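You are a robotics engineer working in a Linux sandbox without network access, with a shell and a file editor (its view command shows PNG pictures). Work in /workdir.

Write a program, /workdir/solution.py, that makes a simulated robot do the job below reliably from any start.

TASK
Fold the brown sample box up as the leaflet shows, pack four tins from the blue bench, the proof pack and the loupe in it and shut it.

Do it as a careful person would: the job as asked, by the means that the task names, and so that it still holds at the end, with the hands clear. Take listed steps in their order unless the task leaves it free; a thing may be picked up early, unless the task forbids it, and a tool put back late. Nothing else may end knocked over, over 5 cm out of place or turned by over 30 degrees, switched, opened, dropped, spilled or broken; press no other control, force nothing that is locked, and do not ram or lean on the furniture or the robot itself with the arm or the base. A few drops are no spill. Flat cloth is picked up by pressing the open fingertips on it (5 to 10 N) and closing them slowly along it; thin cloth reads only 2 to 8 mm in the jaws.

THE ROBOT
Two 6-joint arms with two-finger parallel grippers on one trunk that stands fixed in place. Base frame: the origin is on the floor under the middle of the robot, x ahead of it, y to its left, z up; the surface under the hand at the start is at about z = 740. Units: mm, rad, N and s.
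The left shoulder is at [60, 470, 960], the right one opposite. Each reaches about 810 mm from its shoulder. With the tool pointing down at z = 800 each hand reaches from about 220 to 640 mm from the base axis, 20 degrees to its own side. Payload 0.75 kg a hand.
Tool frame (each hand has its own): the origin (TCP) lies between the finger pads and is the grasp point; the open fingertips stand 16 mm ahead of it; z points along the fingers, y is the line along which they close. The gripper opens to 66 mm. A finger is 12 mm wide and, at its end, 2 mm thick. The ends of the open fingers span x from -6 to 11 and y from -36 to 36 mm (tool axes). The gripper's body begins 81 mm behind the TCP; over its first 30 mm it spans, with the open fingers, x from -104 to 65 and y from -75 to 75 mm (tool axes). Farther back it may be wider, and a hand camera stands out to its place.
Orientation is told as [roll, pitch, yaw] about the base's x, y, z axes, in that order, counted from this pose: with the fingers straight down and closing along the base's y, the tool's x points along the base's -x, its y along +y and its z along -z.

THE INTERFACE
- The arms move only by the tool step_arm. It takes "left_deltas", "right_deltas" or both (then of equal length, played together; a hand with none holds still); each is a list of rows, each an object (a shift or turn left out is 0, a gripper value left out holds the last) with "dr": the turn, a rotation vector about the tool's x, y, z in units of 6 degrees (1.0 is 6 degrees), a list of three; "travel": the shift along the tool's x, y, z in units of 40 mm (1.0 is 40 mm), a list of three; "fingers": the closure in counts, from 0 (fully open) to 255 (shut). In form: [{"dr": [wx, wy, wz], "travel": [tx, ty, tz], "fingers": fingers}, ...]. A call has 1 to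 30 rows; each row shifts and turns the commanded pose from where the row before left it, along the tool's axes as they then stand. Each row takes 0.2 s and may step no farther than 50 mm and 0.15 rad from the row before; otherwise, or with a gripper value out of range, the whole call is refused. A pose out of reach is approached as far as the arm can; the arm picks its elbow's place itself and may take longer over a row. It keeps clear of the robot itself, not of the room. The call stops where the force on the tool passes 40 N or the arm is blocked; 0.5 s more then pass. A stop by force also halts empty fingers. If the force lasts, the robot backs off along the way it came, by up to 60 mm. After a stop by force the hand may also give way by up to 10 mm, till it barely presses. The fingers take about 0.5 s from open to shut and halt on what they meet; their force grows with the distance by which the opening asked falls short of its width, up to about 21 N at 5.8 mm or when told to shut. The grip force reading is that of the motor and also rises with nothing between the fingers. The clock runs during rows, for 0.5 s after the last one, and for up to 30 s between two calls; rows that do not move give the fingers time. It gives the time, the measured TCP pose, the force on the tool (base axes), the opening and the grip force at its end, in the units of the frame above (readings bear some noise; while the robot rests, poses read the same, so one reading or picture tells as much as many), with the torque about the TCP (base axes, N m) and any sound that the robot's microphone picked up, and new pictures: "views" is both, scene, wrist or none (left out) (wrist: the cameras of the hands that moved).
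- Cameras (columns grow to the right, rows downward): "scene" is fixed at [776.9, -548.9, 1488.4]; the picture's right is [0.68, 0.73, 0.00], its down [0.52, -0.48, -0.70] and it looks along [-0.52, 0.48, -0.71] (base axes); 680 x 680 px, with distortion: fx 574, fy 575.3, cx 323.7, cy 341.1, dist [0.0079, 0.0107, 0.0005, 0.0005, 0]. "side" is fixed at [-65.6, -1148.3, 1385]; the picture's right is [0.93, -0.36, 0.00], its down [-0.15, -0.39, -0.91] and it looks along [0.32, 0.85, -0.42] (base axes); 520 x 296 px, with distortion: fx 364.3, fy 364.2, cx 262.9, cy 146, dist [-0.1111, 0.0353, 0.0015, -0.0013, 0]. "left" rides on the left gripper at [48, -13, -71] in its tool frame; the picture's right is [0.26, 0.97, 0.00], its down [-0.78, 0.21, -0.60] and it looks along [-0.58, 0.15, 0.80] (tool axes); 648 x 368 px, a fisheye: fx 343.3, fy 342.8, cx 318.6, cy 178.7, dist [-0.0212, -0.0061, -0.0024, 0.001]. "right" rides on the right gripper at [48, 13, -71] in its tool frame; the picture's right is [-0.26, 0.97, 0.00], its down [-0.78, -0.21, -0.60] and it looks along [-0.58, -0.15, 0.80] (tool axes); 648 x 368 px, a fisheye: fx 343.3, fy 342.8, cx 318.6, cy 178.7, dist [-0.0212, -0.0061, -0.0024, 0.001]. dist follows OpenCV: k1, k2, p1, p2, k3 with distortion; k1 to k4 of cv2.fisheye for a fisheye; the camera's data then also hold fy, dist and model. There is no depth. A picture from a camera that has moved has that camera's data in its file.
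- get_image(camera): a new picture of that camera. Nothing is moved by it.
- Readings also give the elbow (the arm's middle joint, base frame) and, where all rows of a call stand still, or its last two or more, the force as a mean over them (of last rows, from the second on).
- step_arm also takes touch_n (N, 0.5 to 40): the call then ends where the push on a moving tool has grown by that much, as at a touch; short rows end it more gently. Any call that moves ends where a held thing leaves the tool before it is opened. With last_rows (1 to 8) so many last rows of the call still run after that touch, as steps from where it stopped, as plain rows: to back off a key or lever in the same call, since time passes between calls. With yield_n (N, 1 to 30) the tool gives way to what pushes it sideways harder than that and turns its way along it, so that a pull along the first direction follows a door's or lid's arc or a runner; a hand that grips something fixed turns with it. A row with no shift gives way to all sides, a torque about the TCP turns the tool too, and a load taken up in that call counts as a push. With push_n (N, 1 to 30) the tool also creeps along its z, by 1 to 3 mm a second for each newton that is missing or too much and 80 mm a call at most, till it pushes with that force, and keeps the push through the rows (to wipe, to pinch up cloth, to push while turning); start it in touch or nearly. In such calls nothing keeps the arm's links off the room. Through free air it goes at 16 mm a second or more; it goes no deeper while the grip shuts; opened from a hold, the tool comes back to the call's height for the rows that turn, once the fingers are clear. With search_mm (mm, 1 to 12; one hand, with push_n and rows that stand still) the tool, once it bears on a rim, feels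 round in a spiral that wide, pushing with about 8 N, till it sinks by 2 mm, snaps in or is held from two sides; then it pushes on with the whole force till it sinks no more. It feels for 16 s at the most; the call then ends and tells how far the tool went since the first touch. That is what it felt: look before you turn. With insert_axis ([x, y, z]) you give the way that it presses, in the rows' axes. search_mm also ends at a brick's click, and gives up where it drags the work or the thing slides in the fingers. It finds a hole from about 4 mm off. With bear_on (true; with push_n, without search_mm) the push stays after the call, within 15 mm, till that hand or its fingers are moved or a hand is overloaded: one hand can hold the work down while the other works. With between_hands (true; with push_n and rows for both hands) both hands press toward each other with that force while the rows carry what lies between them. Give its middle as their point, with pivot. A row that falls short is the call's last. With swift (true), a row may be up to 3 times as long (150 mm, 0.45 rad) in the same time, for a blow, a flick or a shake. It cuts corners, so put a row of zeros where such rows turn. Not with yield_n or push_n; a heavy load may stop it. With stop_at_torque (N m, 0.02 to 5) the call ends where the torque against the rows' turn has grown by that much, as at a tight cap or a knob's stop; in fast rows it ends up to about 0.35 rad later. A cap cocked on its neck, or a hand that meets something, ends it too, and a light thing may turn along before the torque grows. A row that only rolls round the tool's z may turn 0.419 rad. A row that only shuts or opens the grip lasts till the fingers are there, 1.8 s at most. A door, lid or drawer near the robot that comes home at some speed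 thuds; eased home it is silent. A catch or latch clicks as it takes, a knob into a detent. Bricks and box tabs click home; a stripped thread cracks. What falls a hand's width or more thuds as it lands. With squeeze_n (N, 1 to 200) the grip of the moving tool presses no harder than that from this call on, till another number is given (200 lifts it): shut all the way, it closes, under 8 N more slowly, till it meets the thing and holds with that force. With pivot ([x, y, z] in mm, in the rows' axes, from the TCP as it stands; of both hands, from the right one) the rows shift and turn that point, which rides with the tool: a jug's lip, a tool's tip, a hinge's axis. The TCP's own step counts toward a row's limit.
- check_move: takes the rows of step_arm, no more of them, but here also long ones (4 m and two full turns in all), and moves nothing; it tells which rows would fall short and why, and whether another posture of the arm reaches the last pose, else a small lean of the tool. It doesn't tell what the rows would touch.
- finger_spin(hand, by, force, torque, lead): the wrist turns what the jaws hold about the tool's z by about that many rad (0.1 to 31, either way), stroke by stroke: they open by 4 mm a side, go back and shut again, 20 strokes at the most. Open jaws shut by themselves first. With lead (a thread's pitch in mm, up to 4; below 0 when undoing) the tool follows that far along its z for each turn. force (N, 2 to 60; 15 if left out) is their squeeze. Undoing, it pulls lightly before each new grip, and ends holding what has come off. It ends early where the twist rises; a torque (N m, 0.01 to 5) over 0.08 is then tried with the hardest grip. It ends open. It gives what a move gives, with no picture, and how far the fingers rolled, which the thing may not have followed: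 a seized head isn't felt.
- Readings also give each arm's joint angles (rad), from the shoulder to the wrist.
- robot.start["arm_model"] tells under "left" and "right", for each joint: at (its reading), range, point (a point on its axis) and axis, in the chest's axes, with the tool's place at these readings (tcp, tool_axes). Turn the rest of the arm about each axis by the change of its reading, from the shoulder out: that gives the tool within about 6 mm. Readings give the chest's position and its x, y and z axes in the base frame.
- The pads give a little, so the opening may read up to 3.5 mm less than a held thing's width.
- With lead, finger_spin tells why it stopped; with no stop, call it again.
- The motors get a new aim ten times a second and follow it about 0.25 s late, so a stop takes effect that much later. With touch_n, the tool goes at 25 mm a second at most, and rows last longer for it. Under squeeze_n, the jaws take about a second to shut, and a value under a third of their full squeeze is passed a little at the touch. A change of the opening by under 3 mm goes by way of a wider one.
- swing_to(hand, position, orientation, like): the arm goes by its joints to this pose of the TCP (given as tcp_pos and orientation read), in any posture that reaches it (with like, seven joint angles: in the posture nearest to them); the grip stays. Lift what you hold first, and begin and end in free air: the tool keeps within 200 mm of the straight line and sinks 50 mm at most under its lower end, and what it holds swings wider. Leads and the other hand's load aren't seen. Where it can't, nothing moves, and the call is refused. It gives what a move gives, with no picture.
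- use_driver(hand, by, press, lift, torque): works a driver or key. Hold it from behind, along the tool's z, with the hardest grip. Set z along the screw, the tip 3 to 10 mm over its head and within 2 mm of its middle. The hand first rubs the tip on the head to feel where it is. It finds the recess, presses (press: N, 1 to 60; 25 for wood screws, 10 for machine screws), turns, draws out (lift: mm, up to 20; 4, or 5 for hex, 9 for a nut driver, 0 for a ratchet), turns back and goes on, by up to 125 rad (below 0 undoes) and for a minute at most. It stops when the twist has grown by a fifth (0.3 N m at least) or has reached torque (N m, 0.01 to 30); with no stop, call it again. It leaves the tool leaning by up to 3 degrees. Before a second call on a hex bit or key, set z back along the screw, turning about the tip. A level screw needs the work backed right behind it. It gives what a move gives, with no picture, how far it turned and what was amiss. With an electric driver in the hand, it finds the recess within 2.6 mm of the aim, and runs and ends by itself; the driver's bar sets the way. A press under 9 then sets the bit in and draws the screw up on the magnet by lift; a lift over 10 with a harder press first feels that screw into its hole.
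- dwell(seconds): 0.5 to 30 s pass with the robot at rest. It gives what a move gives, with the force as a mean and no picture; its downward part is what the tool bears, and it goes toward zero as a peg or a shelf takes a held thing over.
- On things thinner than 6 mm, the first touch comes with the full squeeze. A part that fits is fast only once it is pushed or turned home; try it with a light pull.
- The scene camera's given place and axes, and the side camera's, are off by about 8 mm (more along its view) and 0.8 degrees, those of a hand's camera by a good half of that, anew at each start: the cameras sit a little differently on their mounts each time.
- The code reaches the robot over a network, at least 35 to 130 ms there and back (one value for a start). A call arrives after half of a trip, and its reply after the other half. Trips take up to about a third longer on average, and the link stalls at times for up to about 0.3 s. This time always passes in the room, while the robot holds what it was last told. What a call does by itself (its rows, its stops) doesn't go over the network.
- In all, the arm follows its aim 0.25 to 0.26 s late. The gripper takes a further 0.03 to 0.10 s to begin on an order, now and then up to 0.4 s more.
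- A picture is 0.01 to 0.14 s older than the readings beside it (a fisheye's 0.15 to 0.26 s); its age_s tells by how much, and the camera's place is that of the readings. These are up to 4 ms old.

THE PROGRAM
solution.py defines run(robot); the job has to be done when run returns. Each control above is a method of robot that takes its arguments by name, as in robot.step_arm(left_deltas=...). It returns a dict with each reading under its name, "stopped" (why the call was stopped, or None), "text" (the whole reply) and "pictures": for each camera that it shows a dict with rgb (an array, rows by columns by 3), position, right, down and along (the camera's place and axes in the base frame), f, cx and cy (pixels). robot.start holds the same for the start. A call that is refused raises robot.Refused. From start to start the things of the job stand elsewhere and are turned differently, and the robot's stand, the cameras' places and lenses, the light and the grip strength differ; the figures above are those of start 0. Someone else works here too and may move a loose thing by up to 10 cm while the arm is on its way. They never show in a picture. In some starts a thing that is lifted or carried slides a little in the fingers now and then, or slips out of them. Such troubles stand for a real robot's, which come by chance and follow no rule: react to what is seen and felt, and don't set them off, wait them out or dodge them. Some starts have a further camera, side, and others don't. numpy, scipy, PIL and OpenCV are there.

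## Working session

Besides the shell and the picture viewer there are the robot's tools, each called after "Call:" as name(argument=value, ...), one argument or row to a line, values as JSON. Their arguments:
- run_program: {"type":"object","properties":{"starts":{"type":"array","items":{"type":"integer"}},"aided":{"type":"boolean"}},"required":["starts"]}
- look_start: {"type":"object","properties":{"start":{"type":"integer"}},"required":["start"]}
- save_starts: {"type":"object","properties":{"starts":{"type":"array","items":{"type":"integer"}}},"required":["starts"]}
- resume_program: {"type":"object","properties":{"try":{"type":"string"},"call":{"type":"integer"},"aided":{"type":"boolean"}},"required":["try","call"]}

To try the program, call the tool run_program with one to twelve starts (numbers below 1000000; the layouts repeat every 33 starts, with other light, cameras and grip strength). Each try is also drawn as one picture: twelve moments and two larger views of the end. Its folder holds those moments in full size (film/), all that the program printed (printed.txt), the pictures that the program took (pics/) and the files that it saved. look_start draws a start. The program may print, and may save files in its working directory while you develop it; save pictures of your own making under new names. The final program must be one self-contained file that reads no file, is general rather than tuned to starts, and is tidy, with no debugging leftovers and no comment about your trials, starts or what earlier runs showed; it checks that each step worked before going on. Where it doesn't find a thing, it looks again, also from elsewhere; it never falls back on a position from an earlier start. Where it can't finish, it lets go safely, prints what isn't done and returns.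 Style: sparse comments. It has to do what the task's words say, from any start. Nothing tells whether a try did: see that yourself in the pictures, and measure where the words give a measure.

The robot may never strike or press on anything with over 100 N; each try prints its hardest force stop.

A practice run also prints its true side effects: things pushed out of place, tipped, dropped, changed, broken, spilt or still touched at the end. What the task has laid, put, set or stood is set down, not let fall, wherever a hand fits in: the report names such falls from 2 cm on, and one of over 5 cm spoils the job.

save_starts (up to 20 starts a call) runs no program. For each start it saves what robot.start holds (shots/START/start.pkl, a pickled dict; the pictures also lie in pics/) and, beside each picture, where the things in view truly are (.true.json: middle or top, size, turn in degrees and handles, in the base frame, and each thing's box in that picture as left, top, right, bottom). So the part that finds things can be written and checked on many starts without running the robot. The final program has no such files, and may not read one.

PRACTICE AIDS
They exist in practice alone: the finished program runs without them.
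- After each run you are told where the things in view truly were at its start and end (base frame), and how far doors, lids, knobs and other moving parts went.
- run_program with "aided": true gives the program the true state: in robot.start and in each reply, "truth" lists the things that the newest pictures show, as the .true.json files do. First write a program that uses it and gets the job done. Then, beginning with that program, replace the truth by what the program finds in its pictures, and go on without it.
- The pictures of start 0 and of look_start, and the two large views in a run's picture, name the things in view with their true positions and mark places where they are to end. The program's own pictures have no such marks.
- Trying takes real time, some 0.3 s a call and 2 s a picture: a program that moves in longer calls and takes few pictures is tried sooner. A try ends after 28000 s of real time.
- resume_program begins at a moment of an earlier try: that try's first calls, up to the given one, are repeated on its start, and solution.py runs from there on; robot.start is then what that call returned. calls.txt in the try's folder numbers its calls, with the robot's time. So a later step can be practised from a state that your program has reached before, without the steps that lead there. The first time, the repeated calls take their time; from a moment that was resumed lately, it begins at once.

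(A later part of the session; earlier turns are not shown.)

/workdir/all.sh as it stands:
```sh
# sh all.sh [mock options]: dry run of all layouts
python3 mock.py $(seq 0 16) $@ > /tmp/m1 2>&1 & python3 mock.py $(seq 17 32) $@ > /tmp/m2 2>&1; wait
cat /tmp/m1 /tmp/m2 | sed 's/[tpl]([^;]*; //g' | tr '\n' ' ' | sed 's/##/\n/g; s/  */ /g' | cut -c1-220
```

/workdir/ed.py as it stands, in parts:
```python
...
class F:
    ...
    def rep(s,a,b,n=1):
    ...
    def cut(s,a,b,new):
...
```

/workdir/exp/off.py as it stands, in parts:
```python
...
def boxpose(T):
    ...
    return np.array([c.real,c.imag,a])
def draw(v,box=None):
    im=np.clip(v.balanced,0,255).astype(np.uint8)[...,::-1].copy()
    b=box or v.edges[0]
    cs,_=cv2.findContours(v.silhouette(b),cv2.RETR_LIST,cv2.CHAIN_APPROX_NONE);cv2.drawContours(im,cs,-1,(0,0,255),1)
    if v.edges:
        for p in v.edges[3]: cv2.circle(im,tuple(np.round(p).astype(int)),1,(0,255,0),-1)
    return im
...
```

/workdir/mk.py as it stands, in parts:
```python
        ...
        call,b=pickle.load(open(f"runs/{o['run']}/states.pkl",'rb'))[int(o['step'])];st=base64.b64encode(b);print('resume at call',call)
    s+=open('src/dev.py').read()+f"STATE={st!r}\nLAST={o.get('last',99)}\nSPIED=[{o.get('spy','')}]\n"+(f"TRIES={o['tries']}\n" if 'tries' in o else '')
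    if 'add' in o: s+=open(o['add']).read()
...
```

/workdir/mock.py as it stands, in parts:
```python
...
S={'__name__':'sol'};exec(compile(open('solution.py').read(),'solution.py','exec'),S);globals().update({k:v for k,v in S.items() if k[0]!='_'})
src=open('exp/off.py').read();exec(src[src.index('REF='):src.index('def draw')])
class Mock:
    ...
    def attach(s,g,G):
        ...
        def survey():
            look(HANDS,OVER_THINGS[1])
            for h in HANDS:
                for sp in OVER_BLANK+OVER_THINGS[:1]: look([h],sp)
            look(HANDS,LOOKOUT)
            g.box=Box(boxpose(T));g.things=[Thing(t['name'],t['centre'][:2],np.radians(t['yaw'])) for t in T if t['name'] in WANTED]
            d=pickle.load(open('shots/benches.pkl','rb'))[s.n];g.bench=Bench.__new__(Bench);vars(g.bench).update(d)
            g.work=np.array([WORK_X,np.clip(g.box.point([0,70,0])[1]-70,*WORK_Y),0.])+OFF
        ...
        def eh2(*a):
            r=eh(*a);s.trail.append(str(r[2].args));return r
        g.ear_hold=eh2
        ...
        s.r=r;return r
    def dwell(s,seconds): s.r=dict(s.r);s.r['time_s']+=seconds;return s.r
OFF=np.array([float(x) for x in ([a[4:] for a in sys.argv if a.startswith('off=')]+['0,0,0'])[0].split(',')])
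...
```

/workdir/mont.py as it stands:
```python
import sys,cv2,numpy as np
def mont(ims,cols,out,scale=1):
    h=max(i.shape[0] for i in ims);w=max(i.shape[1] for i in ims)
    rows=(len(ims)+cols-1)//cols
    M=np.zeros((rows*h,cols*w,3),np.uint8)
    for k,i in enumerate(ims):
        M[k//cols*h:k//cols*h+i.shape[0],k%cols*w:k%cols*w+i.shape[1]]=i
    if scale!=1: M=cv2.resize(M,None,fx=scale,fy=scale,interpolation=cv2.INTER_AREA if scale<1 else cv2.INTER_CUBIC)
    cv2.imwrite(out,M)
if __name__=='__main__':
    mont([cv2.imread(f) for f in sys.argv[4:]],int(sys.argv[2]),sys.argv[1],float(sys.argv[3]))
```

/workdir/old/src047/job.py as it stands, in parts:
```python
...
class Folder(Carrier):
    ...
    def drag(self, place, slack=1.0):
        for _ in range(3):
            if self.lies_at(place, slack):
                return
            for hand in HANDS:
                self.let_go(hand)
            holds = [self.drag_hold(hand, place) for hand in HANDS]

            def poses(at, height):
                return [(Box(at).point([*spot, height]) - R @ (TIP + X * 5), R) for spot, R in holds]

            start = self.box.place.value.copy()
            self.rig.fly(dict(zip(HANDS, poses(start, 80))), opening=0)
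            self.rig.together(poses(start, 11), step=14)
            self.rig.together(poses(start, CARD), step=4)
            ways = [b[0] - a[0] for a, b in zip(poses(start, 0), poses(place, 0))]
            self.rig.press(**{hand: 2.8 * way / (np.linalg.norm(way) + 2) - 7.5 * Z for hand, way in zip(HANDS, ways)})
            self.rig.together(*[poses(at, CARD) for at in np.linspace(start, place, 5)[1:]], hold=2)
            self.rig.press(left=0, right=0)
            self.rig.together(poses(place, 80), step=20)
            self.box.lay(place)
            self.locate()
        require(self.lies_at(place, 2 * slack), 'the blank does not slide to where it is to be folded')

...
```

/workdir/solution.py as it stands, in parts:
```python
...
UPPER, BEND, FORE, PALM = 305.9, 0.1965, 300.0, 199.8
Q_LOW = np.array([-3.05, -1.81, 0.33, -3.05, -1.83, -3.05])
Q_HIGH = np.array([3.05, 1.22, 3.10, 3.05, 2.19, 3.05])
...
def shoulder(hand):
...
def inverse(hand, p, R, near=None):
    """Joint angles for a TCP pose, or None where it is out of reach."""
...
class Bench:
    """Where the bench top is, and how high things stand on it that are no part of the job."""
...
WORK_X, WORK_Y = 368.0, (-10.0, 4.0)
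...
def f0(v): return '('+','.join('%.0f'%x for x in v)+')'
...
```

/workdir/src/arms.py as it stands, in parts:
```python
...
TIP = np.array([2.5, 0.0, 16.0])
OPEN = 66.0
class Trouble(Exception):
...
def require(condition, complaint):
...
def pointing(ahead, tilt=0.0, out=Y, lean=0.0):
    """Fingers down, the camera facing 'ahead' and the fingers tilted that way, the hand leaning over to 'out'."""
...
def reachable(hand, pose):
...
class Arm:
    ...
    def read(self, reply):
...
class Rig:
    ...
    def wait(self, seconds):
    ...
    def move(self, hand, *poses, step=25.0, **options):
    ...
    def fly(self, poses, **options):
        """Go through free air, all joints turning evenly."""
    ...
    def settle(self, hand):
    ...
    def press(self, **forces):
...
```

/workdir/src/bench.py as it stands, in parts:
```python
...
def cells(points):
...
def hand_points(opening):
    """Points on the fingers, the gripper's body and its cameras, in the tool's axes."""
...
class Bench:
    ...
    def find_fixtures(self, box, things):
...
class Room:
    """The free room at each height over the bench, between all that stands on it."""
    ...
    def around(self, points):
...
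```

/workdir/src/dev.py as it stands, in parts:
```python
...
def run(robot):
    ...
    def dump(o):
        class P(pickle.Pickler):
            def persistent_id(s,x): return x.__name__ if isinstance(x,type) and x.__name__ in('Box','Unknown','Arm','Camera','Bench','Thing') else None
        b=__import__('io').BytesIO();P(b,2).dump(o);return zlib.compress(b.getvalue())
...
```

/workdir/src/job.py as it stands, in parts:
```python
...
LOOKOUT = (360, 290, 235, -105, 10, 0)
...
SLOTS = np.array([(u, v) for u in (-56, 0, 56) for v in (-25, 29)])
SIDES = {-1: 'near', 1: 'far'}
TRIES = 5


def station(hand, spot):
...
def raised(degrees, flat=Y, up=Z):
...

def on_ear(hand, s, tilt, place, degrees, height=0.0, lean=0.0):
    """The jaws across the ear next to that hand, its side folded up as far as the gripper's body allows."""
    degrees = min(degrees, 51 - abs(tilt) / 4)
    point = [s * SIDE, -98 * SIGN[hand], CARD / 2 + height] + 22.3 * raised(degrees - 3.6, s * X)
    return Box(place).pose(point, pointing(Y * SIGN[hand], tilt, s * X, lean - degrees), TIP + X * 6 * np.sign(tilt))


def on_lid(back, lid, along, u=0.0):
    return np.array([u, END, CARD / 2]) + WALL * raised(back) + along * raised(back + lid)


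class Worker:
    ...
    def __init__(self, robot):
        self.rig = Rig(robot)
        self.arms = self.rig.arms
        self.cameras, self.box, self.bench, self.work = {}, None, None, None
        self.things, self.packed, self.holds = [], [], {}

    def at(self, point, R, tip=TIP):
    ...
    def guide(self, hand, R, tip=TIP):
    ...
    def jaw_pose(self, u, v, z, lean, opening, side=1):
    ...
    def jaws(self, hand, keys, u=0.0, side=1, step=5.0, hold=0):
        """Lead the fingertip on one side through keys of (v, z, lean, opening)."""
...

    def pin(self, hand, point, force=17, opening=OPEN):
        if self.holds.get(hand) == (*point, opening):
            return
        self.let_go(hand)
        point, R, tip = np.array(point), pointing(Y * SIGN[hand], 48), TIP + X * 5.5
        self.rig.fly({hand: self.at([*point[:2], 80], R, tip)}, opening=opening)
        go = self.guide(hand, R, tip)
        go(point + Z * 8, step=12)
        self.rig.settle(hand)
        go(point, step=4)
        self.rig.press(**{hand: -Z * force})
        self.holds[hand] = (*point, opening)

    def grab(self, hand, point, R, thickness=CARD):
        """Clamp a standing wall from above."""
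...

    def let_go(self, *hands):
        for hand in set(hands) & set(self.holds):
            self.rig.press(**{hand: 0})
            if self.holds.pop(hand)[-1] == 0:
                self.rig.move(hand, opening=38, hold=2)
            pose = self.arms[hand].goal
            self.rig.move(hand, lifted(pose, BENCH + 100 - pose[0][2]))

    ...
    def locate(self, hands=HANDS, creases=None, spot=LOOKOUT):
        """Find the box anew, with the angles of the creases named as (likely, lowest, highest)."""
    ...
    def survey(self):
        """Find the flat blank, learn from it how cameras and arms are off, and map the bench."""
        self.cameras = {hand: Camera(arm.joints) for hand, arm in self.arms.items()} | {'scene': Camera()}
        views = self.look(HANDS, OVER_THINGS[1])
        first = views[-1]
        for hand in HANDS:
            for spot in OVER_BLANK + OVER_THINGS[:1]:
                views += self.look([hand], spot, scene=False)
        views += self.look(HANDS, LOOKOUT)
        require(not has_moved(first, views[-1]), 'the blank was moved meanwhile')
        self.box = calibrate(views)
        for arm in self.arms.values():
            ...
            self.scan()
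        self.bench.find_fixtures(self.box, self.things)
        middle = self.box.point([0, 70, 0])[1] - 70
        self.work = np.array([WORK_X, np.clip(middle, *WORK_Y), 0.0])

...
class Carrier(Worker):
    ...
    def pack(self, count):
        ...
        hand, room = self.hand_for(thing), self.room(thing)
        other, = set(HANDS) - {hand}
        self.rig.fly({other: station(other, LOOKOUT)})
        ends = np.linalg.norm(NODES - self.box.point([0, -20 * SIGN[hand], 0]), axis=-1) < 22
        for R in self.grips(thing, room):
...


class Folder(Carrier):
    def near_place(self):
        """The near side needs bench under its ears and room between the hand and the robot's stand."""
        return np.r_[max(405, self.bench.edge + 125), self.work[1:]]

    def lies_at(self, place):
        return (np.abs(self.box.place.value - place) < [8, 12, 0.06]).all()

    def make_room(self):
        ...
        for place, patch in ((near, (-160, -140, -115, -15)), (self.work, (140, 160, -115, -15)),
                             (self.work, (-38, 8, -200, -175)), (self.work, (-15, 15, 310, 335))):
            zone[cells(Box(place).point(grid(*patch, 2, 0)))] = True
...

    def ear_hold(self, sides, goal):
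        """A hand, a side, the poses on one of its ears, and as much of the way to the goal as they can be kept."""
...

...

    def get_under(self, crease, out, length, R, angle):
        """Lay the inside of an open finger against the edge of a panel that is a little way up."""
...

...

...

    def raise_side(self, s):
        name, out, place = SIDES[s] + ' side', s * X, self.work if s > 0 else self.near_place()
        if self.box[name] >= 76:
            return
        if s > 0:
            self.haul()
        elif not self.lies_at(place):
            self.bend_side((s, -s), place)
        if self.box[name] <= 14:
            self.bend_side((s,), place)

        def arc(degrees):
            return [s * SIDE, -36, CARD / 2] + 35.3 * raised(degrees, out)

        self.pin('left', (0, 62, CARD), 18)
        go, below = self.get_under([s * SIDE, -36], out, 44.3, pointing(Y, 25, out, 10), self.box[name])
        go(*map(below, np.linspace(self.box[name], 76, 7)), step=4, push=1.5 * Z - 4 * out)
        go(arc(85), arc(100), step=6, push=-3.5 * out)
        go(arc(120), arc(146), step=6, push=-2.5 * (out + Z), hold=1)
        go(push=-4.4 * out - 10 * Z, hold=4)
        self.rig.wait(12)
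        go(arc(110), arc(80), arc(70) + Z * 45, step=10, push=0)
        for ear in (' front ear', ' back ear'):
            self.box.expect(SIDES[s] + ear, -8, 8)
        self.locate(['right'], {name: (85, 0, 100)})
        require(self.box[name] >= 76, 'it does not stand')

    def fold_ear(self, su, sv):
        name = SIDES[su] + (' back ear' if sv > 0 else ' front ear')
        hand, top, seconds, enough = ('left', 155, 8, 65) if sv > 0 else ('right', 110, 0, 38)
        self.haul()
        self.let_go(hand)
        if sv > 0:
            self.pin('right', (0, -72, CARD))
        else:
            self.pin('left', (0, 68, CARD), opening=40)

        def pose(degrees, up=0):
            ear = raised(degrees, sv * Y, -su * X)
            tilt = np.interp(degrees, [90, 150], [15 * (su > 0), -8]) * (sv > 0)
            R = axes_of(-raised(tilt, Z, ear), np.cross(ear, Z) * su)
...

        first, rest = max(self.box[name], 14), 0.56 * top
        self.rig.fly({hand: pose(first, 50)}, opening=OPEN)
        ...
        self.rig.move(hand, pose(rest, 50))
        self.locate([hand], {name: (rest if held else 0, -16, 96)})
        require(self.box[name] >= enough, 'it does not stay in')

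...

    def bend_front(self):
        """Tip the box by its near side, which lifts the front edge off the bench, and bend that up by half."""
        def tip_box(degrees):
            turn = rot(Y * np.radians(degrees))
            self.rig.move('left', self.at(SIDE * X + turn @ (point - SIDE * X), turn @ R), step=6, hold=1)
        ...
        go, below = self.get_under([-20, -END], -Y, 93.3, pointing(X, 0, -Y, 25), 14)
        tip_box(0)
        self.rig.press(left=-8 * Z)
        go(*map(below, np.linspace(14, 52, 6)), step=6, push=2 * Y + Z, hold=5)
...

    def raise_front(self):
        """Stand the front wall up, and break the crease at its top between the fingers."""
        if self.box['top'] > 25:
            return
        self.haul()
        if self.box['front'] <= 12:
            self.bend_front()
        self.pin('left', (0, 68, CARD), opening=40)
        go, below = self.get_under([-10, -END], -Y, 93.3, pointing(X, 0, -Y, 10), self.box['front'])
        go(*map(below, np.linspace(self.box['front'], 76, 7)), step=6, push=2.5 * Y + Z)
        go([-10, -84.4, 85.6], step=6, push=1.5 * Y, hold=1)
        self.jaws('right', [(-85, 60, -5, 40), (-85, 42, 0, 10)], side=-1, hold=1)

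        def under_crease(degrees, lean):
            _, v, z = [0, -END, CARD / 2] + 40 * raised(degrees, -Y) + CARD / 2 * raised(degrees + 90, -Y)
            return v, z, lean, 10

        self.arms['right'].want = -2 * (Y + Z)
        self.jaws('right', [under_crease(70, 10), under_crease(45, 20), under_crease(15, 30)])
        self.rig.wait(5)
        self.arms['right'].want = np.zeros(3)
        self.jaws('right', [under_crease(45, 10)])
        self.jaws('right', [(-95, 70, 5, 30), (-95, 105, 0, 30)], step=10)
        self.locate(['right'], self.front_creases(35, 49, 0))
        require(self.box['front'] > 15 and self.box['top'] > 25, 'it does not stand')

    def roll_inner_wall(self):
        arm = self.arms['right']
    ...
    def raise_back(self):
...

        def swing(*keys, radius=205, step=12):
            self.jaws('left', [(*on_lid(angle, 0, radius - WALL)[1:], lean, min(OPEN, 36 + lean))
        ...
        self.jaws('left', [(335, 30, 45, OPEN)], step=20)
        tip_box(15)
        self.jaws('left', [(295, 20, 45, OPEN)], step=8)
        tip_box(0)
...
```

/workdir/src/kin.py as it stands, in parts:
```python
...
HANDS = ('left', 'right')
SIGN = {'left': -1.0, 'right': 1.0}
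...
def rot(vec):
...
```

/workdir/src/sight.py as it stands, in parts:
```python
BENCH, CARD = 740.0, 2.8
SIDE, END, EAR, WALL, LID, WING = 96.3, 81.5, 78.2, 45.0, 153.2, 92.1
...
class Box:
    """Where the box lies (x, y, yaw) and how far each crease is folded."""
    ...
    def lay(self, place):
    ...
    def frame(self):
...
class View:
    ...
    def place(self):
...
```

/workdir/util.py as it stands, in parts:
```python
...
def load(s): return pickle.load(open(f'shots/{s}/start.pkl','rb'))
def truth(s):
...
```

```bash
cd /workdir
cp src/job.py old/job_050.py; python3 - <<'E'
from ed import F
f=F('job')
f.cut('def on_ear(','def on_lid(','''def on_ear(hand, s, tilt, degrees, place, height=0.0, lean=0.0):
    """The jaws across the ear next to that hand, on a side that is so many degrees up."""
    point = [s * SIDE, -98 * SIGN[hand], CARD / 2 + height] + 22.3 * raised(degrees - 3.6, s * X)
    return Box(place).pose(point, pointing(Y * SIGN[hand], tilt, s * X, lean - degrees), TIP + X * 6 * np.sign(tilt))


''')
f.rep("SIDES = {-1: 'near', 1: 'far'}\n","SIDES = {-1: 'near', 1: 'far'}\nOTHER = {'left': 'right', 'right': 'left'}\n")
f.rep('''        other, = set(HANDS) - {hand}
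        self.rig.fly({other: station(other, LOOKOUT)})
''','''        self.stand_by(OTHER[hand])
''')
f.rep('''    def pin(self, hand, point, force=17, opening=OPEN):''','''    def pin(self, hand, point, force=17, opening=OPEN, tilt=48, lean=0):''')
f.rep("pointing(Y * SIGN[hand], 48), TIP + X * 5.5","pointing(Y * SIGN[hand], tilt, X, lean), TIP + X * 5.5")
f.rep('''    def let_go(self, *hands):''','''    def grab_side(self, hand):
        self.grab(hand, (-SIDE - 2, -45 * SIGN[hand], 27), pointing(Y * SIGN[hand], 14))

    def tip_box(self, hand, hinge, axis, degrees):
        """Turn the box that this hand holds about an axis on the bench."""
        (p, R), centre = self.arms[hand].goal, self.box.point(hinge)
        turns = [rot(self.box.frame[1] @ axis * angle) for angle in np.radians(np.linspace(0, degrees, 6)[1:])]
        self.rig.move(hand, *[(centre + turn @ (p - centre), turn @ R) for turn in turns], step=10, hold=2)

    def stand_by(self, hand):
        self.let_go(hand)
        self.rig.fly({hand: station(hand, LOOKOUT)})

    def let_go(self, *hands):''')
f.rep("(self.work, (-38, 8, -200, -175))","(self.work, (-22, 22, -220, -175))")
f.cut('    def ear_hold(','    def get_under(','''    def ear_hold(self, goal):
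        """A hand, a side, the poses on one of its ears, and as much of the way to the goal as they can be kept."""
        room, start = Room(self.bench, None, []), self.box.place.value
        for share, s, tilt, hand in itertools.product((1, 0.7, 0.4), (1, -1), (15, 25, 35, 5, -10), self.turns):
            way = np.linspace(start, start + share * (goal - start), 7)
            pose = partial(on_ear, hand, s, tilt, self.box[SIDES[s] + ' side'])
            poses = [pose(start, 60), *map(pose, way)]
            borne = self.bench.inland[cells(self.box.point([s * SIDE, -98 * SIGN[hand], 0]))] > 8
            if self.box[SIDES[s] + ' side'] < 32 and borne and all(
                    reachable(hand, (p, R)) and room.around(p + hand_points(50) @ R.T) > 8 for p, R in poses):
                return hand, s, pose, way
        raise Trouble('no ear of the blank is within reach')

    def hold_down(self, hand):
        """Pin the blank as near its middle as this hand reaches."""
        R = pointing(Y * SIGN[hand], 48)
        points = [(0, -v * SIGN[hand], CARD) for v in (0, 35, 70, 105, 155)]
        self.pin(hand, next((p for p in points if reachable(hand, self.at(p, R))), points[-1]))

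    def pinch_ear(self, hand, pose):
        """Close across the ear's width, pressing, so that the inner fingertip sinks into the slit beside it."""
        arm = self.arms[hand]
        self.hold_down(OTHER[hand])
        self.rig.fly({hand: pose(60, 2)}, opening=54)
        for lean in (2, 3, 1, 2.5):
            self.rig.move(hand, pose(10, lean), step=12, opening=54, hold=1)
            self.rig.settle(hand)
            arm.want = -3 * Z
            self.rig.move(hand, pose(2, lean), step=4, hold=1)
            self.rig.move(hand, opening=0, hold=10, squeeze_n=7.5)
            arm.want = -5 * Z
            self.rig.move(hand, pose(1, 0), step=1, hold=2)
            self.rig.move(hand, hold=3, squeeze_n=200)
            self.rig.press(**{hand: 0})
            if 33 < arm.opening < 41:
                return
            self.rig.move(hand, pose(20, lean), step=4, opening=arm.opening + 4)
        self.turns.reverse()
        raise Trouble('the ear is not in the jaws')

    def slide(self, goal):
        """Draw the flat blank towards a goal by an ear; once there, and held by a far ear, bend its near side."""
        hand, s, pose, way = self.ear_hold(goal)
        self.let_go(hand)
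        self.pinch_ear(hand, partial(pose, way[0]))
        self.stand_by(OTHER[hand])
        self.rig.move(hand, *[pose(place, 5, -3) for place in way], step=8, hold=1)
        self.box.lay(way[-1])
        bent = self.box['near side']
        if s > 0 and bent <= 14 and self.lies_at(goal) and self.arms[hand].opening > 33:
            self.bend_side(-1, hand)
            bent = 24
        self.rig.move(hand, pose(way[-1], 1), step=2)
        # The fingertip may be wedged in the slit, and would take the blank along.
        self.hold_down(OTHER[hand])
        self.rig.move(hand, opening=48, hold=2)
        self.rig.move(hand, pose(way[-1], 60), step=10)
        self.locate(HANDS, {'near side': (bent, 0, 48), 'far side': (self.box['far side'], 0, 24)})

    def bend_side(self, s, hand):
        """Hold a side flat on the bench while this hand swings the rest of the box up about their crease."""
        hinge = [s * SIDE, 0, CARD / 2], s * Y
        self.pin(OTHER[hand], (s * 114, 55 * SIGN[hand], CARD), opening=10, tilt=25, lean=10 * s)
        self.tip_box(hand, *hinge, 52)
        self.rig.wait(2)
        self.tip_box(hand, *hinge, -27)
        self.let_go(OTHER[hand])
        self.tip_box(hand, *hinge, -25)

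    def haul(self):
        """Bring the box within both hands' reach by its near side."""
        if not self.lies_at(self.work):
            self.stand_by('left')
            self.grab_side('right')
            (p, R), (centre, turn) = self.arms['right'].goal, self.box.frame
            way = np.linspace(self.box.place.value, self.work, 5)
            self.rig.move('right', *[Box(place).pose((p - centre) @ turn, turn.T @ R, 0 * TIP) for place in way],
                          step=8, hold=2)
            self.box.lay(self.work)
            self.locate()

''')
f.cut('    def get_under(','    def fold_ear(','''    def raise_side(self, s):
        name, out = SIDES[s] + ' side', s * X
        if self.box[name] >= 76:
            return
        if s > 0:
            self.haul()
            if self.box[name] <= 14:
                self.let_go('left')
                self.grab_side('right')
                self.bend_side(s, 'right')
                self.locate(HANDS, {name: (24, 0, 48)})
                self.haul()
        else:
            for _ in range(3):
                if self.box[name] <= 14 or not self.lies_at(self.near_place(), 2):
                    self.slide(self.near_place())
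        require(self.box[name] > 14, 'it lies flat again')
        crease, R = np.array([s * SIDE, -36, CARD / 2]), pointing(Y, 25, out, 10)

        def below(degrees):
            edge = crease + 43.3 * raised(degrees - 2, out)
            return edge + R[:, 2] * min(10.4, (4.5 - edge[2]) / R[2, 2])

        def arc(degrees):
            return crease + 35.3 * raised(degrees, out)

        self.pin('left', (0, 55, CARD), 18)
        first, tip = self.box[name], TIP + X * 6 - s * Y * OPEN / 2
        self.rig.fly({'right': self.at(below(first) + out * 9 + Z * 60, R, tip)}, opening=OPEN)
        go = self.guide('right', R, tip)
        go(below(first) + out * 9, step=10)
        self.rig.settle('right')
        go(below(first), step=4, push=-2 * out, hold=1)
        go(*map(below, np.linspace(first, 76, 7)), step=4, push=1.5 * Z - 4 * out)
        go(arc(85), arc(100), step=6, push=-3.5 * out)
        go(arc(120), arc(143), step=6, push=-2.5 * (out + Z), hold=1)
        go(push=-4 * out - 8.5 * Z, hold=4)
        self.rig.wait(12)
        go(arc(110), arc(80), arc(70) + Z * 45, step=10, push=0)
        self.locate(['right'], {name: (85, 0, 100), SIDES[s] + ' front ear': (-4, -40, 8),
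                                SIDES[s] + ' back ear': (-4, -40, 8)})
        require(self.box[name] >= 76, 'it does not stand')

''')
f.rep('''    def lies_at(self, place):
        return (np.abs(self.box.place.value - place) < [8, 12, 0.06]).all()''','''    def lies_at(self, place, slack=1):
        return (np.abs(self.box.place.value - place) / slack < [8, 12, 0.06]).all()''')
f.rep("first, rest = max(self.box[name], 14), 0.56 * top","first, rest = max(self.box[name], min(self.box[name] + 22, 14)), 0.56 * top")
f.rep("(rest if held else 0, -16, 96)","(rest if held else 0, -40, 96)")
f.cut('    def bend_front(','        self.jaws(\'right\', [(-85, 60, -5, 40)','''    def raise_front(self):
        """Stand the front wall up, and break the crease at its top between the fingers."""
        def below(degrees, off=0, up=0):
            lean = np.interp(degrees, [10, 74], [45, 10])
            _, v, z = [0, -END - off, CARD / 2 + up] + 92.3 * raised(degrees, -Y) + 18 * raised(lean - 90)
            return v, z, -lean, OPEN

        if self.box['top'] > 25:
            return
        self.haul()
        self.let_go('right')
        first = max(self.box['front'] - 4, 10)
        if self.box['front'] < 14:
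            self.grab_side('left')
            self.tip_box('left', SIDE * X, Y, 14)
        self.rig.fly({'right': self.jaw_pose(0, *below(first, 32, 60), -1)}, opening=OPEN)
        self.jaws('right', [below(first, 32, 8)], side=-1, step=12)
        self.rig.settle('right')
        self.jaws('right', [below(first, 0, 1)], side=-1)
        if self.box['front'] < 14:
            self.tip_box('left', SIDE * X, Y, -14)
        self.pin('left', (0, 68, CARD), opening=40)
        self.arms['right'].want = 2 * Y + Z
        self.jaws('right', map(below, np.linspace(first, 74, 7)[1:]), side=-1, step=6)
        self.arms['right'].want = 1.5 * Y
        self.jaws('right', [(-84.4, 85.6, -10, OPEN)], side=-1, step=6, hold=1)
''')
f.cut('''        def tip_box(degrees):
            turn = rot(X''','        def swing(','')
f.rep("        tip_box(15)\n","        self.tip_box('right', -83 * Y, X, 15)\n")
f.rep("        tip_box(0)\n","        self.tip_box('right', -83 * Y, X, -15)\n")
f.rep("        self.things, self.packed, self.holds = [], [], {}\n","        self.things, self.packed, self.holds, self.turns = [], [], {}, list(HANDS)\n")
f.rep("self.bench.edge + 125","self.bench.edge + 132")
s=open('mock.py').read().replace("str(r[2].args)","str(r[2].args[:3])");open('mock.py','w').write(s)
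E
cat ed.py; python3 mk.py last=10 && sh all.sh
```

```text
import os
class F:
    def __init__(s,n): s.n=n if '.' in n else f'src/{n}.py';s.n=os.path.join('/workdir',s.n);s.s=open(s.n).read()
    def rep(s,a,b,n=1):
        assert s.s.count(a)==n,(s.s.count(a),a);s.s=s.s.replace(a,b);open(s.n,'w').write(s.s);return s
    def cut(s,a,b,new):
        i=s.s.index(a);j=s.s.index(b,i);s.s=s.s[:i]+new+s.s[j:];open(s.n,'w').write(s.s);return s

 0 Could not raise the near side: it lies flat again EXC AttributeError("'Mock' object has no attribute 'swing_to'") Traceback (most recent call last): File "/workdir/mock.py", line 73, in <module> LOG.clear();m=Mock(n);
',n,end=' ');S['run'](m) ~~~~~~~~^^^ File "solution.py", line 1809, in run ok=g.insist(st[0],step,st[2]) File "solution.py", line 1723, in insist self.look_again(creases) ~~~~~~~~~~~~~~~^^^^^^^^^ File "solution.py", line
 17 Could not raise the far side: the right arm cannot reach there EXC AttributeError("'Mock' object has no attribute 'swing_to'") Traceback (most recent call last): File "/workdir/mock.py", line 73, in <module> LOG.clea
',n,end=' ');S['run'](m) ~~~~~~~~^^^ File "solution.py", line 1809, in run ok=g.insist(st[0],step,st[2]) File "solution.py", line 1723, in insist self.look_again(creases) ~~~~~~~~~~~~~~~^^^^^^^^^ File "solution.py", line
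```

```bash
cd /workdir && python3 - <<'E'
s=open('mock.py').read().replace("    def dwell(","    def swing_to(s,**k): return s.r\n    def dwell(");open('mock.py','w').write(s)
E
python3 mk.py last=10 tries=1; python3 mock.py 0 | cut -c1-300; grep -v survey /tmp/mock.log | awk '/STEP 2/{p=1} p' | cut -c1-120 | sed 's/ e(.*//' | head -50;  python3 mock.py 17 | cut -c1-300; tail -8 /tmp/mock.log | cut -c1-120; tail -12 mock.py
```

```text
## 0 Could not raise the near side: it lies flat again
FAILED 2 raise the near side
   t(366,284)>(316,344) n5 h12 t0; t(504,264)>(444,344) n7 h12 t0; l(298,236)>(380,368) n10 h12 t0; ('left', -1, 15); ('left', -1, 15); ('left', -1, 15) 6s
   reach  | q5  | lim  | stand 2:17 | hands 2:28
STEP 2 raise the near side call 76
77 125s hold_down:4>pin:5 R(-0,4,84)
78 126s hold_down:4>pin:7 R(0,4,15)
79 127s hold_down:4>pin:8
80 128s hold_down:4>pin:8
81 129s hold_down:4>pin:8
82 130s hold_down:4>pin:9 R(0,4,7)
83 132s hold_down:4>pin:10 R(0,4,7)
84 135s slide:4>pinch_ear:4 L(-119,92,62)
85 137s slide:4>pinch_ear:6 L(-119,92,12)
86 138s slide:4>pinch_ear:7
87 139s slide:4>pinch_ear:7
88 139s slide:4>pinch_ear:7
89 141s slide:4>pinch_ear:9 L(-119,92,4)
90 143s slide:4>pinch_ear:10 L(-119,92,4)
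91 145s slide:4>pinch_ear:12 L(-119,92,3)
92 146s slide:4>pinch_ear:13
93 147s slide:4>pinch_ear:14 L(-119,92,3)
94 149s stand_by:1>let_go:2 R(0,4,7)
95 150s stand_by:1>let_go:6 R(0,4,87)
96 153s slide:5>stand_by:2 R(47,-189,219)
97 157s raise_side:15>slide:6 L(-123,150,7)
98 158s raise_side:15>slide:12 L(-119,92,3)
99 161s hold_down:4>pin:5 R(-0,4,84)
100 163s hold_down:4>pin:7 R(0,4,15)
101 164s hold_down:4>pin:8
102 164s hold_down:4>pin:8
103 165s hold_down:4>pin:8
104 166s hold_down:4>pin:9 R(0,4,7)
105 168s hold_down:4>pin:10 R(0,4,7)
106 169s raise_side:15>slide:15 L(-119,92,3)
107 171s raise_side:15>slide:16 L(-119,92,62)
108 173s look:-1052>let_go:2 R(0,4,7)
109 174s look:-1052>let_go:6 R(0,4,87)
110 178s locate:-1045>look:-1051 L(-45,300,219)
111 181s hold_down:4>pin:5 R(-0,4,84)
112 182s hold_down:4>pin:7 R(0,4,15)
113 183s hold_down:4>pin:8
114 184s hold_down:4>pin:8
115 185s hold_down:4>pin:8
116 186s hold_down:4>pin:9 R(0,4,7)
117 188s hold_down:4>pin:10 R(0,4,7)
118 190s slide:4>pinch_ear:4 L(-119,92,62)
119 192s slide:4>pinch_ear:6 L(-119,92,12)
120 193s slide:4>pinch_ear:7
121 194s slide:4>pinch_ear:7
122 194s slide:4>pinch_ear:7
123 196s slide:4>pinch_ear:9 L(-119,92,4)
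124 198s slide:4>pinch_ear:10 L(-119,92,4)
125 200s slide:4>pinch_ear:12 L(-119,92,3)
## 17 Could not raise the far side: the right arm cannot reach there
FAILED 3 raise the far side
   t(513,227)>(580,224) n5 h12 t0; t(359,280)>(316,344) n5 h12 t0; l(424,268)>(420,344) n6 h12 t0; ('right', 1, 15) 5s
   reach 1:20 | q5 2:11 | lim 1:9 2:8 3:6 | stand 2:17 3:14 | hands 
163 278s bend_side:3>pin:5 L(114,50,82) e(-1.6,-1.3,-8.1) F(0,1,-1) w10.0
164 280s bend_side:3>pin:7 L(114,50,13) e(-4.2,0.7,-10.6) F(0,1,-1) w10.0
165 281s bend_side:3>pin:8
166 281s bend_side:3>pin:8
167 282s bend_side:3>pin:8
168 283s bend_side:3>pin:9 L(114,50,5) e(-1.8,2.6,-14.1) F(0,1,-1) w10.0
169 285s bend_side:3>pin:10 L(114,50,5) e(-15.0,16.2,-47.4) F(0,1,-1) w10.0
  TROUBLE the right arm cannot reach there
                P[h]=W=s.aim[h][0]+pts@s.aim[h][1].T
                s.note('stand',np.maximum(W[:,0]-180,np.maximum(W[:,2]-833,773-W[:,2])).min())
            D=cdist(*P.values());i,j=np.unravel_index(D.argmin(),D.shape);s.who=f0(pts[i])+f0(pts[j])+f0(P['left'][i]-P['right'][j]);s.note('hands',D.min())
        s.r=r;return r
    def swing_to(s,**k): return s.r
    def dwell(s,seconds): s.r=dict(s.r);s.r['time_s']+=seconds;return s.r
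OFF=np.array([float(x) for x in ([a[4:] for a in sys.argv if a.startswith('off=')]+['0,0,0'])[0].split(',')])
for n in [int(a) for a in sys.argv[1:] if a.isdigit()]:
    LOG.clear();m=Mock(n);t=time.time();print('##',n,end=' ');S['run'](m)
    print('  ','; '.join(m.trail),'%.0fs'%(time.time()-t))
    print('  ',' | '.join(k+' '+' '.join('%s:%.0f'%kv for kv in m.stat[k].items() if kv[1]<lim) for k,lim in dict(reach=20,q5=20,lim=10,stand=20,hands=30).items()))
    open('/tmp/mock.log','w').write('\n'.join(LOG))
```

```bash
cd /workdir && cat src/bench.py; cat > /tmp/k.py <<'E'
exec(open('/workdir/solution.py').read())
def sw(pose,c,ax,d):
    t=rot(ax*np.radians(d));return c+t@(pose[0]-c),t@pose[1]
def show(hand,pose,c,ax,tag):
    o=[]
    for d in (0,26,52):
        P=sw(pose,c,ax,d);q=inverse(hand,*P)
        o.append('None' if q is None else f0(np.degrees(q))+'%d'%np.linalg.norm(P[0]-P[1][:,2]*PALM-shoulder(hand)))
    print(tag,*o)
print(np.degrees(Q_LOW).round(),np.degrees(Q_HIGH).round())
for x in (405,432):
  for hand in HANDS:
    for tilt in (15,25):
        pl=np.array([x,0,0.]);show(hand,on_ear(hand,1,tilt,0,pl),Box(pl).point([-SIDE,0,1]),-Y,(x,hand,tilt))
B=Box(np.array([368,0,0.]))
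for hand in HANDS:
  for tilt in (0,14,30,45):
    show(hand,B.pose((-SIDE-2,-45*SIGN[hand],27),pointing(Y*SIGN[hand],tilt)),B.point([SIDE,0,1]),Y,(hand,tilt))
E
python3 - < /tmp/k.py
```

```text
CELL, LEVEL = 2.0, 5.0
MAP = grid(100, 860, -640, 680, CELL, BENCH)
NODES = MAP[::4, ::4]
STAND_EDGE, STAND_HEIGHT = 185.0, 98.0
GRIP, GRIP_HEIGHT = np.array([2.5, 0.0, 11.0]), 11.0
OVER_WALL = 54
LIFTS = (12, 28, OVER_WALL, 85, 115, 150, 190)


def cells(points):
    col, row = np.moveaxis(np.rint((points[..., :2] - MAP[0, 0, :2]) / CELL).astype(int), -1, 0)
    return np.clip(row, 0, MAP.shape[0] - 1), np.clip(col, 0, MAP.shape[1] - 1)


def distance_to(mask):
    return np.minimum(cv2.distanceTransform(np.uint8(~mask), cv2.DIST_L2, 5), 250) * CELL


def card_height(box):
    points, height = box.shape()[0], np.zeros(MAP.shape[:2])
    for i in range(len(NAMES)):
        rim = points[RIM_PANEL == i]
        face = rim + (rim.mean(0) - rim) * np.linspace(0, 1, 70)[:, None, None]
        np.maximum.at(height, cells(face), face[..., 2] - BENCH + CARD / 2)
    return ndimage.grey_closing(height, 4)


def hand_points(opening):
    """Points on the fingers, the gripper's body and its cameras, in the tool's axes."""
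    points = [(2.5 - 0.06 * up + x * (6 + 0.32 * up), s * (opening / 2 + y * min(2 + 0.445 * up, 25)), 16 - up)
              for up in (0, 6, 12, 20, 30, 40, 52, 70) for x in (-1, 0, 1) for y in (0, 1) for s in (-1, 1)]
    points += [(x, y, z) for x in (-30, 28) for y in np.linspace(-75, 75, 7) for z in (-69, -111)]
    points += [(x, y, z) for x, z in ((40, -71), (65, -71), (65, -94), (-55, -89), (-110, -89), (-110, -134))
               for y in (-35, 0, 35)]
    return np.array(points)


def holding(xy, lift, R):
    return np.r_[xy, BENCH + GRIP_HEIGHT + lift] - R @ GRIP, R


def bulk(R, opening, thing=None):
    """Points of the hand and of the thing in it, from the middle of the thing's underside."""
    points = (hand_points(opening) - GRIP) @ R.T + Z * GRIP_HEIGHT
    if thing is None:
        return points
    ring = np.exp(2j * np.pi * np.arange(24) / 24) * RADIUS[thing.kind]
    length, jaws = unit(np.cross(Z, R[:, 1])), R[:, 1]
    rim = np.outer(np.clip(ring.real, -27.5, 27.5), length) + np.outer(np.clip(ring.imag, -21.5, 21.5), jaws)
    return np.r_[points, rim]


class Bench:
    """Where the bench top is, and how high things stand on it that are no part of the job."""

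    def __init__(self, edges):
        x, y = MAP[0, :, 0], MAP[:, 0, 1]
        across = ndimage.maximum_filter1d(-edges.real, 3, 0)
        lines = np.percentile(across[:, (x > 310) & (x < 680)], 30, 1) * (y < -200)
        end = np.flatnonzero(lines >= 0.7 * lines.max())[-1] - 1
        corner = np.convolve(across[end], np.repeat([1, -1], 15), 'same') / 30
        lines = np.percentile(ndimage.maximum_filter1d(edges.real, 3, 1)[end:], [40, 55, 70], 0).mean(0)
        self.edge = x[np.argmax((lines + corner * (lines > 0.3)) * (x > STAND_EDGE) * (x < 380))] - CELL
        self.inland = distance_to((MAP[..., 0] < self.edge) | (MAP[..., 1] < min(y[end], -200)))
        self.plain = cv2.GaussianBlur(np.abs(edges), (0, 0), 1) < 0.35
        self.height = np.zeros(self.plain.shape)

    def find_fixtures(self, box, things):
        ours = distance_to(card_height(box) > 0) < 10
        for thing in things:
            ours |= thing.covers(MAP, 22)
        patches = ndimage.label(self.plain & ~ours & (self.inland > 10))[0]
        shore = np.bincount(patches[ndimage.binary_dilation(ours, iterations=2)], minlength=patches.max() + 1)
        bare = (patches > 0) & (shore[patches] > 20)
        taken = ndimage.binary_opening(~bare & ~ours & (self.inland > 10), iterations=4)
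        taken |= np.maximum.accumulate(taken & (MAP[..., 0] > self.edge + 310), 1)
        taken = (distance_to(distance_to(taken) > 45) > 44) & ~ours
        self.height = np.where(taken, 22 + 2 * distance_to(~taken), 0)
        self.height[MAP[..., 0] <= STAND_EDGE] = STAND_HEIGHT


class Room:
    """The free room at each height over the bench, between all that stands on it."""

    def __init__(self, bench, box, things):
        height = np.maximum(bench.height, card_height(box) if box else 0)
        for thing in things:
            height = np.maximum(height, thing.covers(MAP) * (THING_HEIGHT + CARD))
        self.inland = bench.inland
        self.gaps = np.array([distance_to(height > max(z, 4.5)) for z in np.arange(0, 300, LEVEL)])

    def around(self, points):
        level = np.clip((points[..., 2] - BENCH - 2) // LEVEL, 0, len(self.gaps) - 1).astype(int)
        return self.gaps[(level, *cells(points))].min(-1)

    def fits(self, points, gap, among):
        fits = np.zeros_like(among)
        fits[among] = self.around(NODES[among][:, None] + points) >= gap
        return fits

    def route(self, hand, thing, R, ends, least=0):
        """A low way, as (xy, lift), for a held thing to the nearest of the nodes marked in 'ends'."""
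        points = bulk(R, WIDTH[thing.kind], thing)
        wrists = NODES + Z * (GRIP_HEIGHT + OVER_WALL) - R @ (GRIP + Z * PALM)
        usable = np.linalg.norm(wrists - shoulder(hand), axis=-1) < 600
        lift = np.full(usable.shape, LIFTS[-1])
        for height in LIFTS[:-1]:
            lift[self.fits(points + Z * height, 12, usable & (lift > height))] = height
        lift = np.maximum(lift, least)
        toll = 1 + (ndimage.maximum_filter(lift, 3) / 30) ** 3 + 400 * (self.inland[cells(NODES)] < 24) + 1e5 * ~usable
        index, links = np.arange(toll.size).reshape(toll.shape), []
        for a, b, length in ((index[1:], index[:-1], 1), (index[:, 1:], index[:, :-1], 1),
                             (index[1:, 1:], index[:-1, :-1], 1.42), (index[1:, :-1], index[:-1, 1:], 1.42)):
            links.append((length * (toll.flat[a.ravel()] + toll.flat[b.ravel()]), a.ravel(), b.ravel()))
        cost, a, b = map(np.concatenate, zip(*links))
        nodes = NODES.reshape(-1, 3)[:, :2]
        start = (np.linalg.norm(nodes - thing.xy, axis=1) + 1e3 * ~usable.ravel()).argmin()
        total, before = dijkstra(sparse.csr_matrix((cost, (a, b)), (toll.size,) * 2), False, start, True)
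        way = [np.where(ends.ravel(), total, np.inf).argmin()]
        if not ends.any() or total[way[0]] > 1e5:
            return None
        while way[0] != start:
            way.insert(0, before[way[0]])
        places = ndimage.uniform_filter1d(nodes[way], 3, 0, mode='nearest')
        lifts = ndimage.grey_closing(ndimage.maximum_filter1d(lift.flat[way], 5), 9)
        return [(thing.xy, lifts[0]), *zip(places[2:-1:2], lifts[2:-1:2]), (nodes[way[-1]], lifts[-1])]
[-175. -104.   19. -175. -105. -175.] [175.  70. 178. 175. 125. 175.]
(405, 'left', 15) (35,59,53,14,60,-61)565 (43,34,86,-11,31,-43)481 (56,19,109,-81,30,26)397
(405, 'left', 25) (32,56,62,27,51,-73)546 (39,32,92,13,21,-67)460 (52,16,115,-107,19,49)372
(405, 'right', 15) (35,59,53,14,60,-61)565 (43,34,86,-11,31,-43)481 (56,19,109,-81,30,26)397
(405, 'right', 25) (32,56,62,27,51,-73)546 (39,32,92,13,21,-67)460 (52,16,115,-107,19,49)372
(432, 'left', 15) (33,66,39,14,67,-61)588 (41,38,80,-8,34,-47)501 (53,21,105,-80,27,22)412
(432, 'left', 25) (30,61,51,26,57,-72)569 (37,35,86,14,24,-70)481 (49,19,111,-107,16,46)389
(432, 'right', 15) (33,66,39,14,67,-61)588 (41,38,80,-8,34,-47)501 (53,21,105,-80,27,22)412
(432, 'right', 25) (30,61,51,26,57,-72)569 (37,35,86,14,24,-70)481 (49,19,111,-107,16,46)389
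('left', 0) (64,38,87,-0,54,-26)476 (52,45,61,20,90,-41)549 None
('left', 14) (61,32,101,12,35,-38)430 (48,37,77,30,74,-49)507 None
('left', 30) (57,29,113,54,20,-82)382 (45,31,93,46,60,-64)458 (35,49,57,54,96,-45)558
('left', 45) (53,31,121,111,27,-142)347 (42,28,105,68,52,-85)413 (33,41,77,65,83,-57)509
('right', 0) (64,38,87,0,54,-26)476 (52,45,61,20,90,-41)549 None
('right', 14) (61,32,101,12,35,-38)430 (48,37,77,30,74,-49)507 None
('right', 30) (57,29,113,54,20,-82)382 (45,31,93,46,60,-64)458 (35,49,57,54,96,-45)558
('right', 45) (53,31,121,111,27,-142)347 (42,28,105,68,52,-85)413 (33,41,77,65,83,-57)509
```

```bash
cd /workdir && cat > /tmp/k.py <<'E'
import pickle,util
exec(open('/workdir/solution.py').read())
src=open('exp/off.py').read();exec(src[src.index('REF='):src.index('def draw')])
BE=pickle.load(open('shots/benches.pkl','rb'))
for n in range(33):
    b=Bench.__new__(Bench);vars(b).update(BE[n]);room=Room(b,None,[]);box=Box(boxpose(util.truth(n)))
    st=box.place.value;goal=np.array([max(405,b.edge+130),np.clip(box.point([0,70,0])[1]-70,*WORK_Y),0])
    o=[]
    for hand in HANDS:
        for tilt in (15,25):
            r=[]
            for pl in (st,goal):
                p,R=on_ear(hand,1,tilt,0,pl);r.append('%3d/%2d'%(np.linalg.norm(p-R[:,2]*PALM-shoulder(hand)),min(99,room.around(p+hand_points(50)@R.T))))
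            o.append(' '.join(r))
    print('%2d'%n,int(b.edge),f0(st*[1,1,57.3]).ljust(15),' | '.join(o))
E
python3 - < /tmp/k.py; ls -la shots/benches.pkl
```

```text
 0 200 (365,-95,-15)   646/ 4 571/ 0 | 629/ 0 551/ 0 | 431/61 560/ 0 | 407/66 541/ 0
 1 200 (375,-132,1)    627/39 571/ 0 | 601/32 551/ 2 | 476/10 560/19 | 464/ 6 541/ 8
 2 250 (408,-155,12)   629/99 571/99 | 599/99 551/99 | 533/ 4 560/19 | 529/ 0 541/ 4
 3 250 (401,-100,-7)   649/48 571/16 | 629/46 551/16 | 487/99 560/72 | 469/99 541/67
 4 250 (478,-78,17)    615/99 571/99 | 586/99 551/99 | 642/33 560/88 | 637/22 541/80
 5 200 (344,69,-27)    560/ 0 563/ 0 | 556/ 0 544/ 0 | 479/99 568/52 | 445/99 548/55
 6 250 (395,62,-11)    560/18 563/16 | 549/22 544/19 | 558/93 568/64 | 530/98 548/60
 7 250 (403,-23,16)    526/44 571/ 2 | 498/53 551/16 | 601/10 560/33 | 591/ 2 541/26
 8 300 (436,38,-1)     574/49 584/51 | 557/39 565/58 | 609/94 588/99 | 589/94 569/99
 9 200 (402,24,-34)    652/32 563/56 | 652/12 544/57 | 472/99 568/66 | 438/99 548/60
10 250 (436,19,29)     486/83 563/18 | 455/87 544/16 | 693/ 0 568/99 | 689/ 2 548/99
11 200 (426,-23,12)    557/ 4 571/ 2 | 532/ 8 551/ 0 | 608/ 0 560/18 | 596/ 0 541/14
12 250 (403,58,-4)     545/ 2 563/14 | 530/ 0 544/ 8 | 587/84 568/96 | 563/86 548/99
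13 200 (421,-56,17)    558/21 571/ 0 | 529/18 551/ 0 | 601/ 0 560/34 | 593/ 0 541/29
14 200 (407,-69,-13)   652/ 0 571/22 | 637/ 0 551/27 | 487/99 560/ 7 | 464/99 541/ 9
15 250 (392,-33,11)    539/66 571/39 | 512/72 551/41 | 571/99 560/99 | 559/97 541/99
16 250 (423,-80,-4)    641/ 2 571/68 | 621/ 2 551/72 | 527/30 560/36 | 510/30 541/28
17 250 (398,-122,-6)   657/26 571/34 | 636/27 551/27 | 480/99 560/33 | 464/99 541/37
18 250 (428,-139,21)   606/82 571/84 | 574/87 551/89 | 580/ 0 560/22 | 580/ 0 541/22
19 200 (358,60,-27)    575/ 0 563/ 0 | 572/ 0 544/ 2 | 484/99 568/30 | 450/99 548/25
20 250 (476,-22,-7)    660/18 571/60 | 645/ 2 551/57 | 591/55 560/99 | 571/58 541/99
21 300 (460,-37,-10)   664/34 592/55 | 649/20 572/48 | 560/99 581/99 | 538/99 562/99
22 200 (356,-171,-8)   673/40 571/99 | 650/43 551/99 | 415/34 560/ 0 | 400/39 541/ 0
23 250 (390,-80,3)     594/43 571/54 | 569/49 551/54 | 520/62 560/27 | 505/59 541/32
24 200 (358,-62,-2)    572/33 571/39 | 550/36 551/43 | 487/31 560/ 0 | 468/24 541/ 0
25 250 (407,-64,-6)    626/16 571/34 | 608/ 8 551/28 | 513/67 560/52 | 493/65 541/46
26 300 (440,-27,15)    559/82 592/59 | 532/85 572/63 | 629/ 2 581/40 | 620/ 0 562/34
27 300 (423,84,-0)     539/22 584/16 | 525/22 565/16 | 630/69 588/79 | 607/65 569/87
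28 300 (497,34,-13)    669/ 0 584/83 | 660/ 0 565/80 | 617/17 588/48 | 592/ 8 569/36
29 250 (403,-76,-11)   645/ 6 571/77 | 628/10 551/82 | 489/82 560/41 | 468/79 541/45
30 200 (350,-87,-20)   645/10 571/ 5 | 631/ 4 551/ 0 | 406/99 560/ 0 | 380/99 541/ 0
31 200 (371,-102,37)   497/99 571/ 0 | 461/99 551/ 0 | 590/ 0 560/ 0 | 594/ 0 541/ 0
32 250 (442,84,18)     495/31 563/15 | 472/35 544/ 5 | 704/ 0 568/69 | 692/ 0 548/72
-rw-r--r-- 1 agent agent 66214844 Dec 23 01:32 shots/benches.pkl
```

```bash
cd /workdir && python3 - <<'E'
from ed import F
f=F('job')
f.cut('    def near_place(','    def lies_at(','''    def within_reach(self, hand, poses, gap=8):
        return all(reachable(hand, (p, R)) and self.fixtures.around(p + hand_points(50) @ R.T) > gap for p, R in poses)

    def near_place(self):
        """The near side needs bench under it and room from the robot's stand, a far ear room from the leaflet."""
        for turn in (0, 7, 14):
            place = np.array([max(405 - turn, self.bench.edge + 130), self.work[1], np.radians(turn)])
            if any(self.within_reach(hand, [on_ear(hand, 1, 18, 0, place)], 14) for hand in HANDS):
                break
        return place

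''')
f.rep('''        room, start = Room(self.bench, None, []), self.box.place.value
''','''        start = self.box.place.value
''')
f.rep('''            poses = [pose(start, 60), *map(pose, way)]
''','')
f.rep('''            if self.box[SIDES[s] + ' side'] < 32 and borne and all(
                    reachable(hand, (p, R)) and room.around(p + hand_points(50) @ R.T) > 8 for p, R in poses):
''','''            if borne and self.within_reach(hand, [pose(start, 60), *map(pose, way)]):
''')
f.rep('''        self.bench.find_fixtures(self.box, self.things)
''','''        self.bench.find_fixtures(self.box, self.things)
        self.fixtures = Room(self.bench, None, [])
''')
f.rep("self.cameras, self.box, self.bench, self.work = {}, None, None, None","self.cameras, self.box, self.bench, self.fixtures, self.work = {}, None, None, None, None")
f.rep('''    def grab_side(self, hand):
        self.grab(hand, (-SIDE - 2, -45 * SIGN[hand], 27), pointing(Y * SIGN[hand], 14))''','''    def grab_side(self, hand, tilt=12):
        self.grab(hand, (-SIDE - 2, -35 * SIGN[hand], 27), pointing(Y * SIGN[hand], tilt))''')
f.rep('''                self.grab_side('right')
                self.bend_side''','''                self.grab_side('right', 32)
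                self.bend_side''')
f.rep("*hinge, 52)","*hinge, 50)");f.rep("*hinge, -27)","*hinge, -25)")
s=open('mock.py').read().replace("vars(g.bench).update(d)","vars(g.bench).update(d);g.fixtures=Room(g.bench,None,[])");open('mock.py','w').write(s)
s=open('src/dev.py').read().replace("'Bench','Thing')","'Bench','Thing','Room')");open('src/dev.py','w').write(s)
E
cat mk.py; python3 mk.py last=10 tries=1; sed -i 's/cut -c1-220/cut -c1-200/' all.sh; sh all.sh
```

```text
# mk.py final | mk.py [last=N] [tries=N] [run=047_start33 step=K]
import sys,pickle,base64
o=dict(a.split('=') for a in sys.argv[1:] if '=' in a)
s=''.join(open(f'src/{f}.py').read() for f in('kin','arms','sight','things','bench','job'))
if 'final' not in sys.argv:
    st=None
    if 'run' in o:
        call,b=pickle.load(open(f"runs/{o['run']}/states.pkl",'rb'))[int(o['step'])];st=base64.b64encode(b);print('resume at call',call)
    s+=open('src/dev.py').read()+f"STATE={st!r}\nLAST={o.get('last',99)}\nSPIED=[{o.get('spy','')}]\n"+(f"TRIES={o['tries']}\n" if 'tries' in o else '')
    if 'add' in o: s+=open(o['add']).read()
open('solution.py','w').write(s)
Still running in the background as job /tmp/bash_jobs.1000/af7c3473268f (pid 7351).
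```

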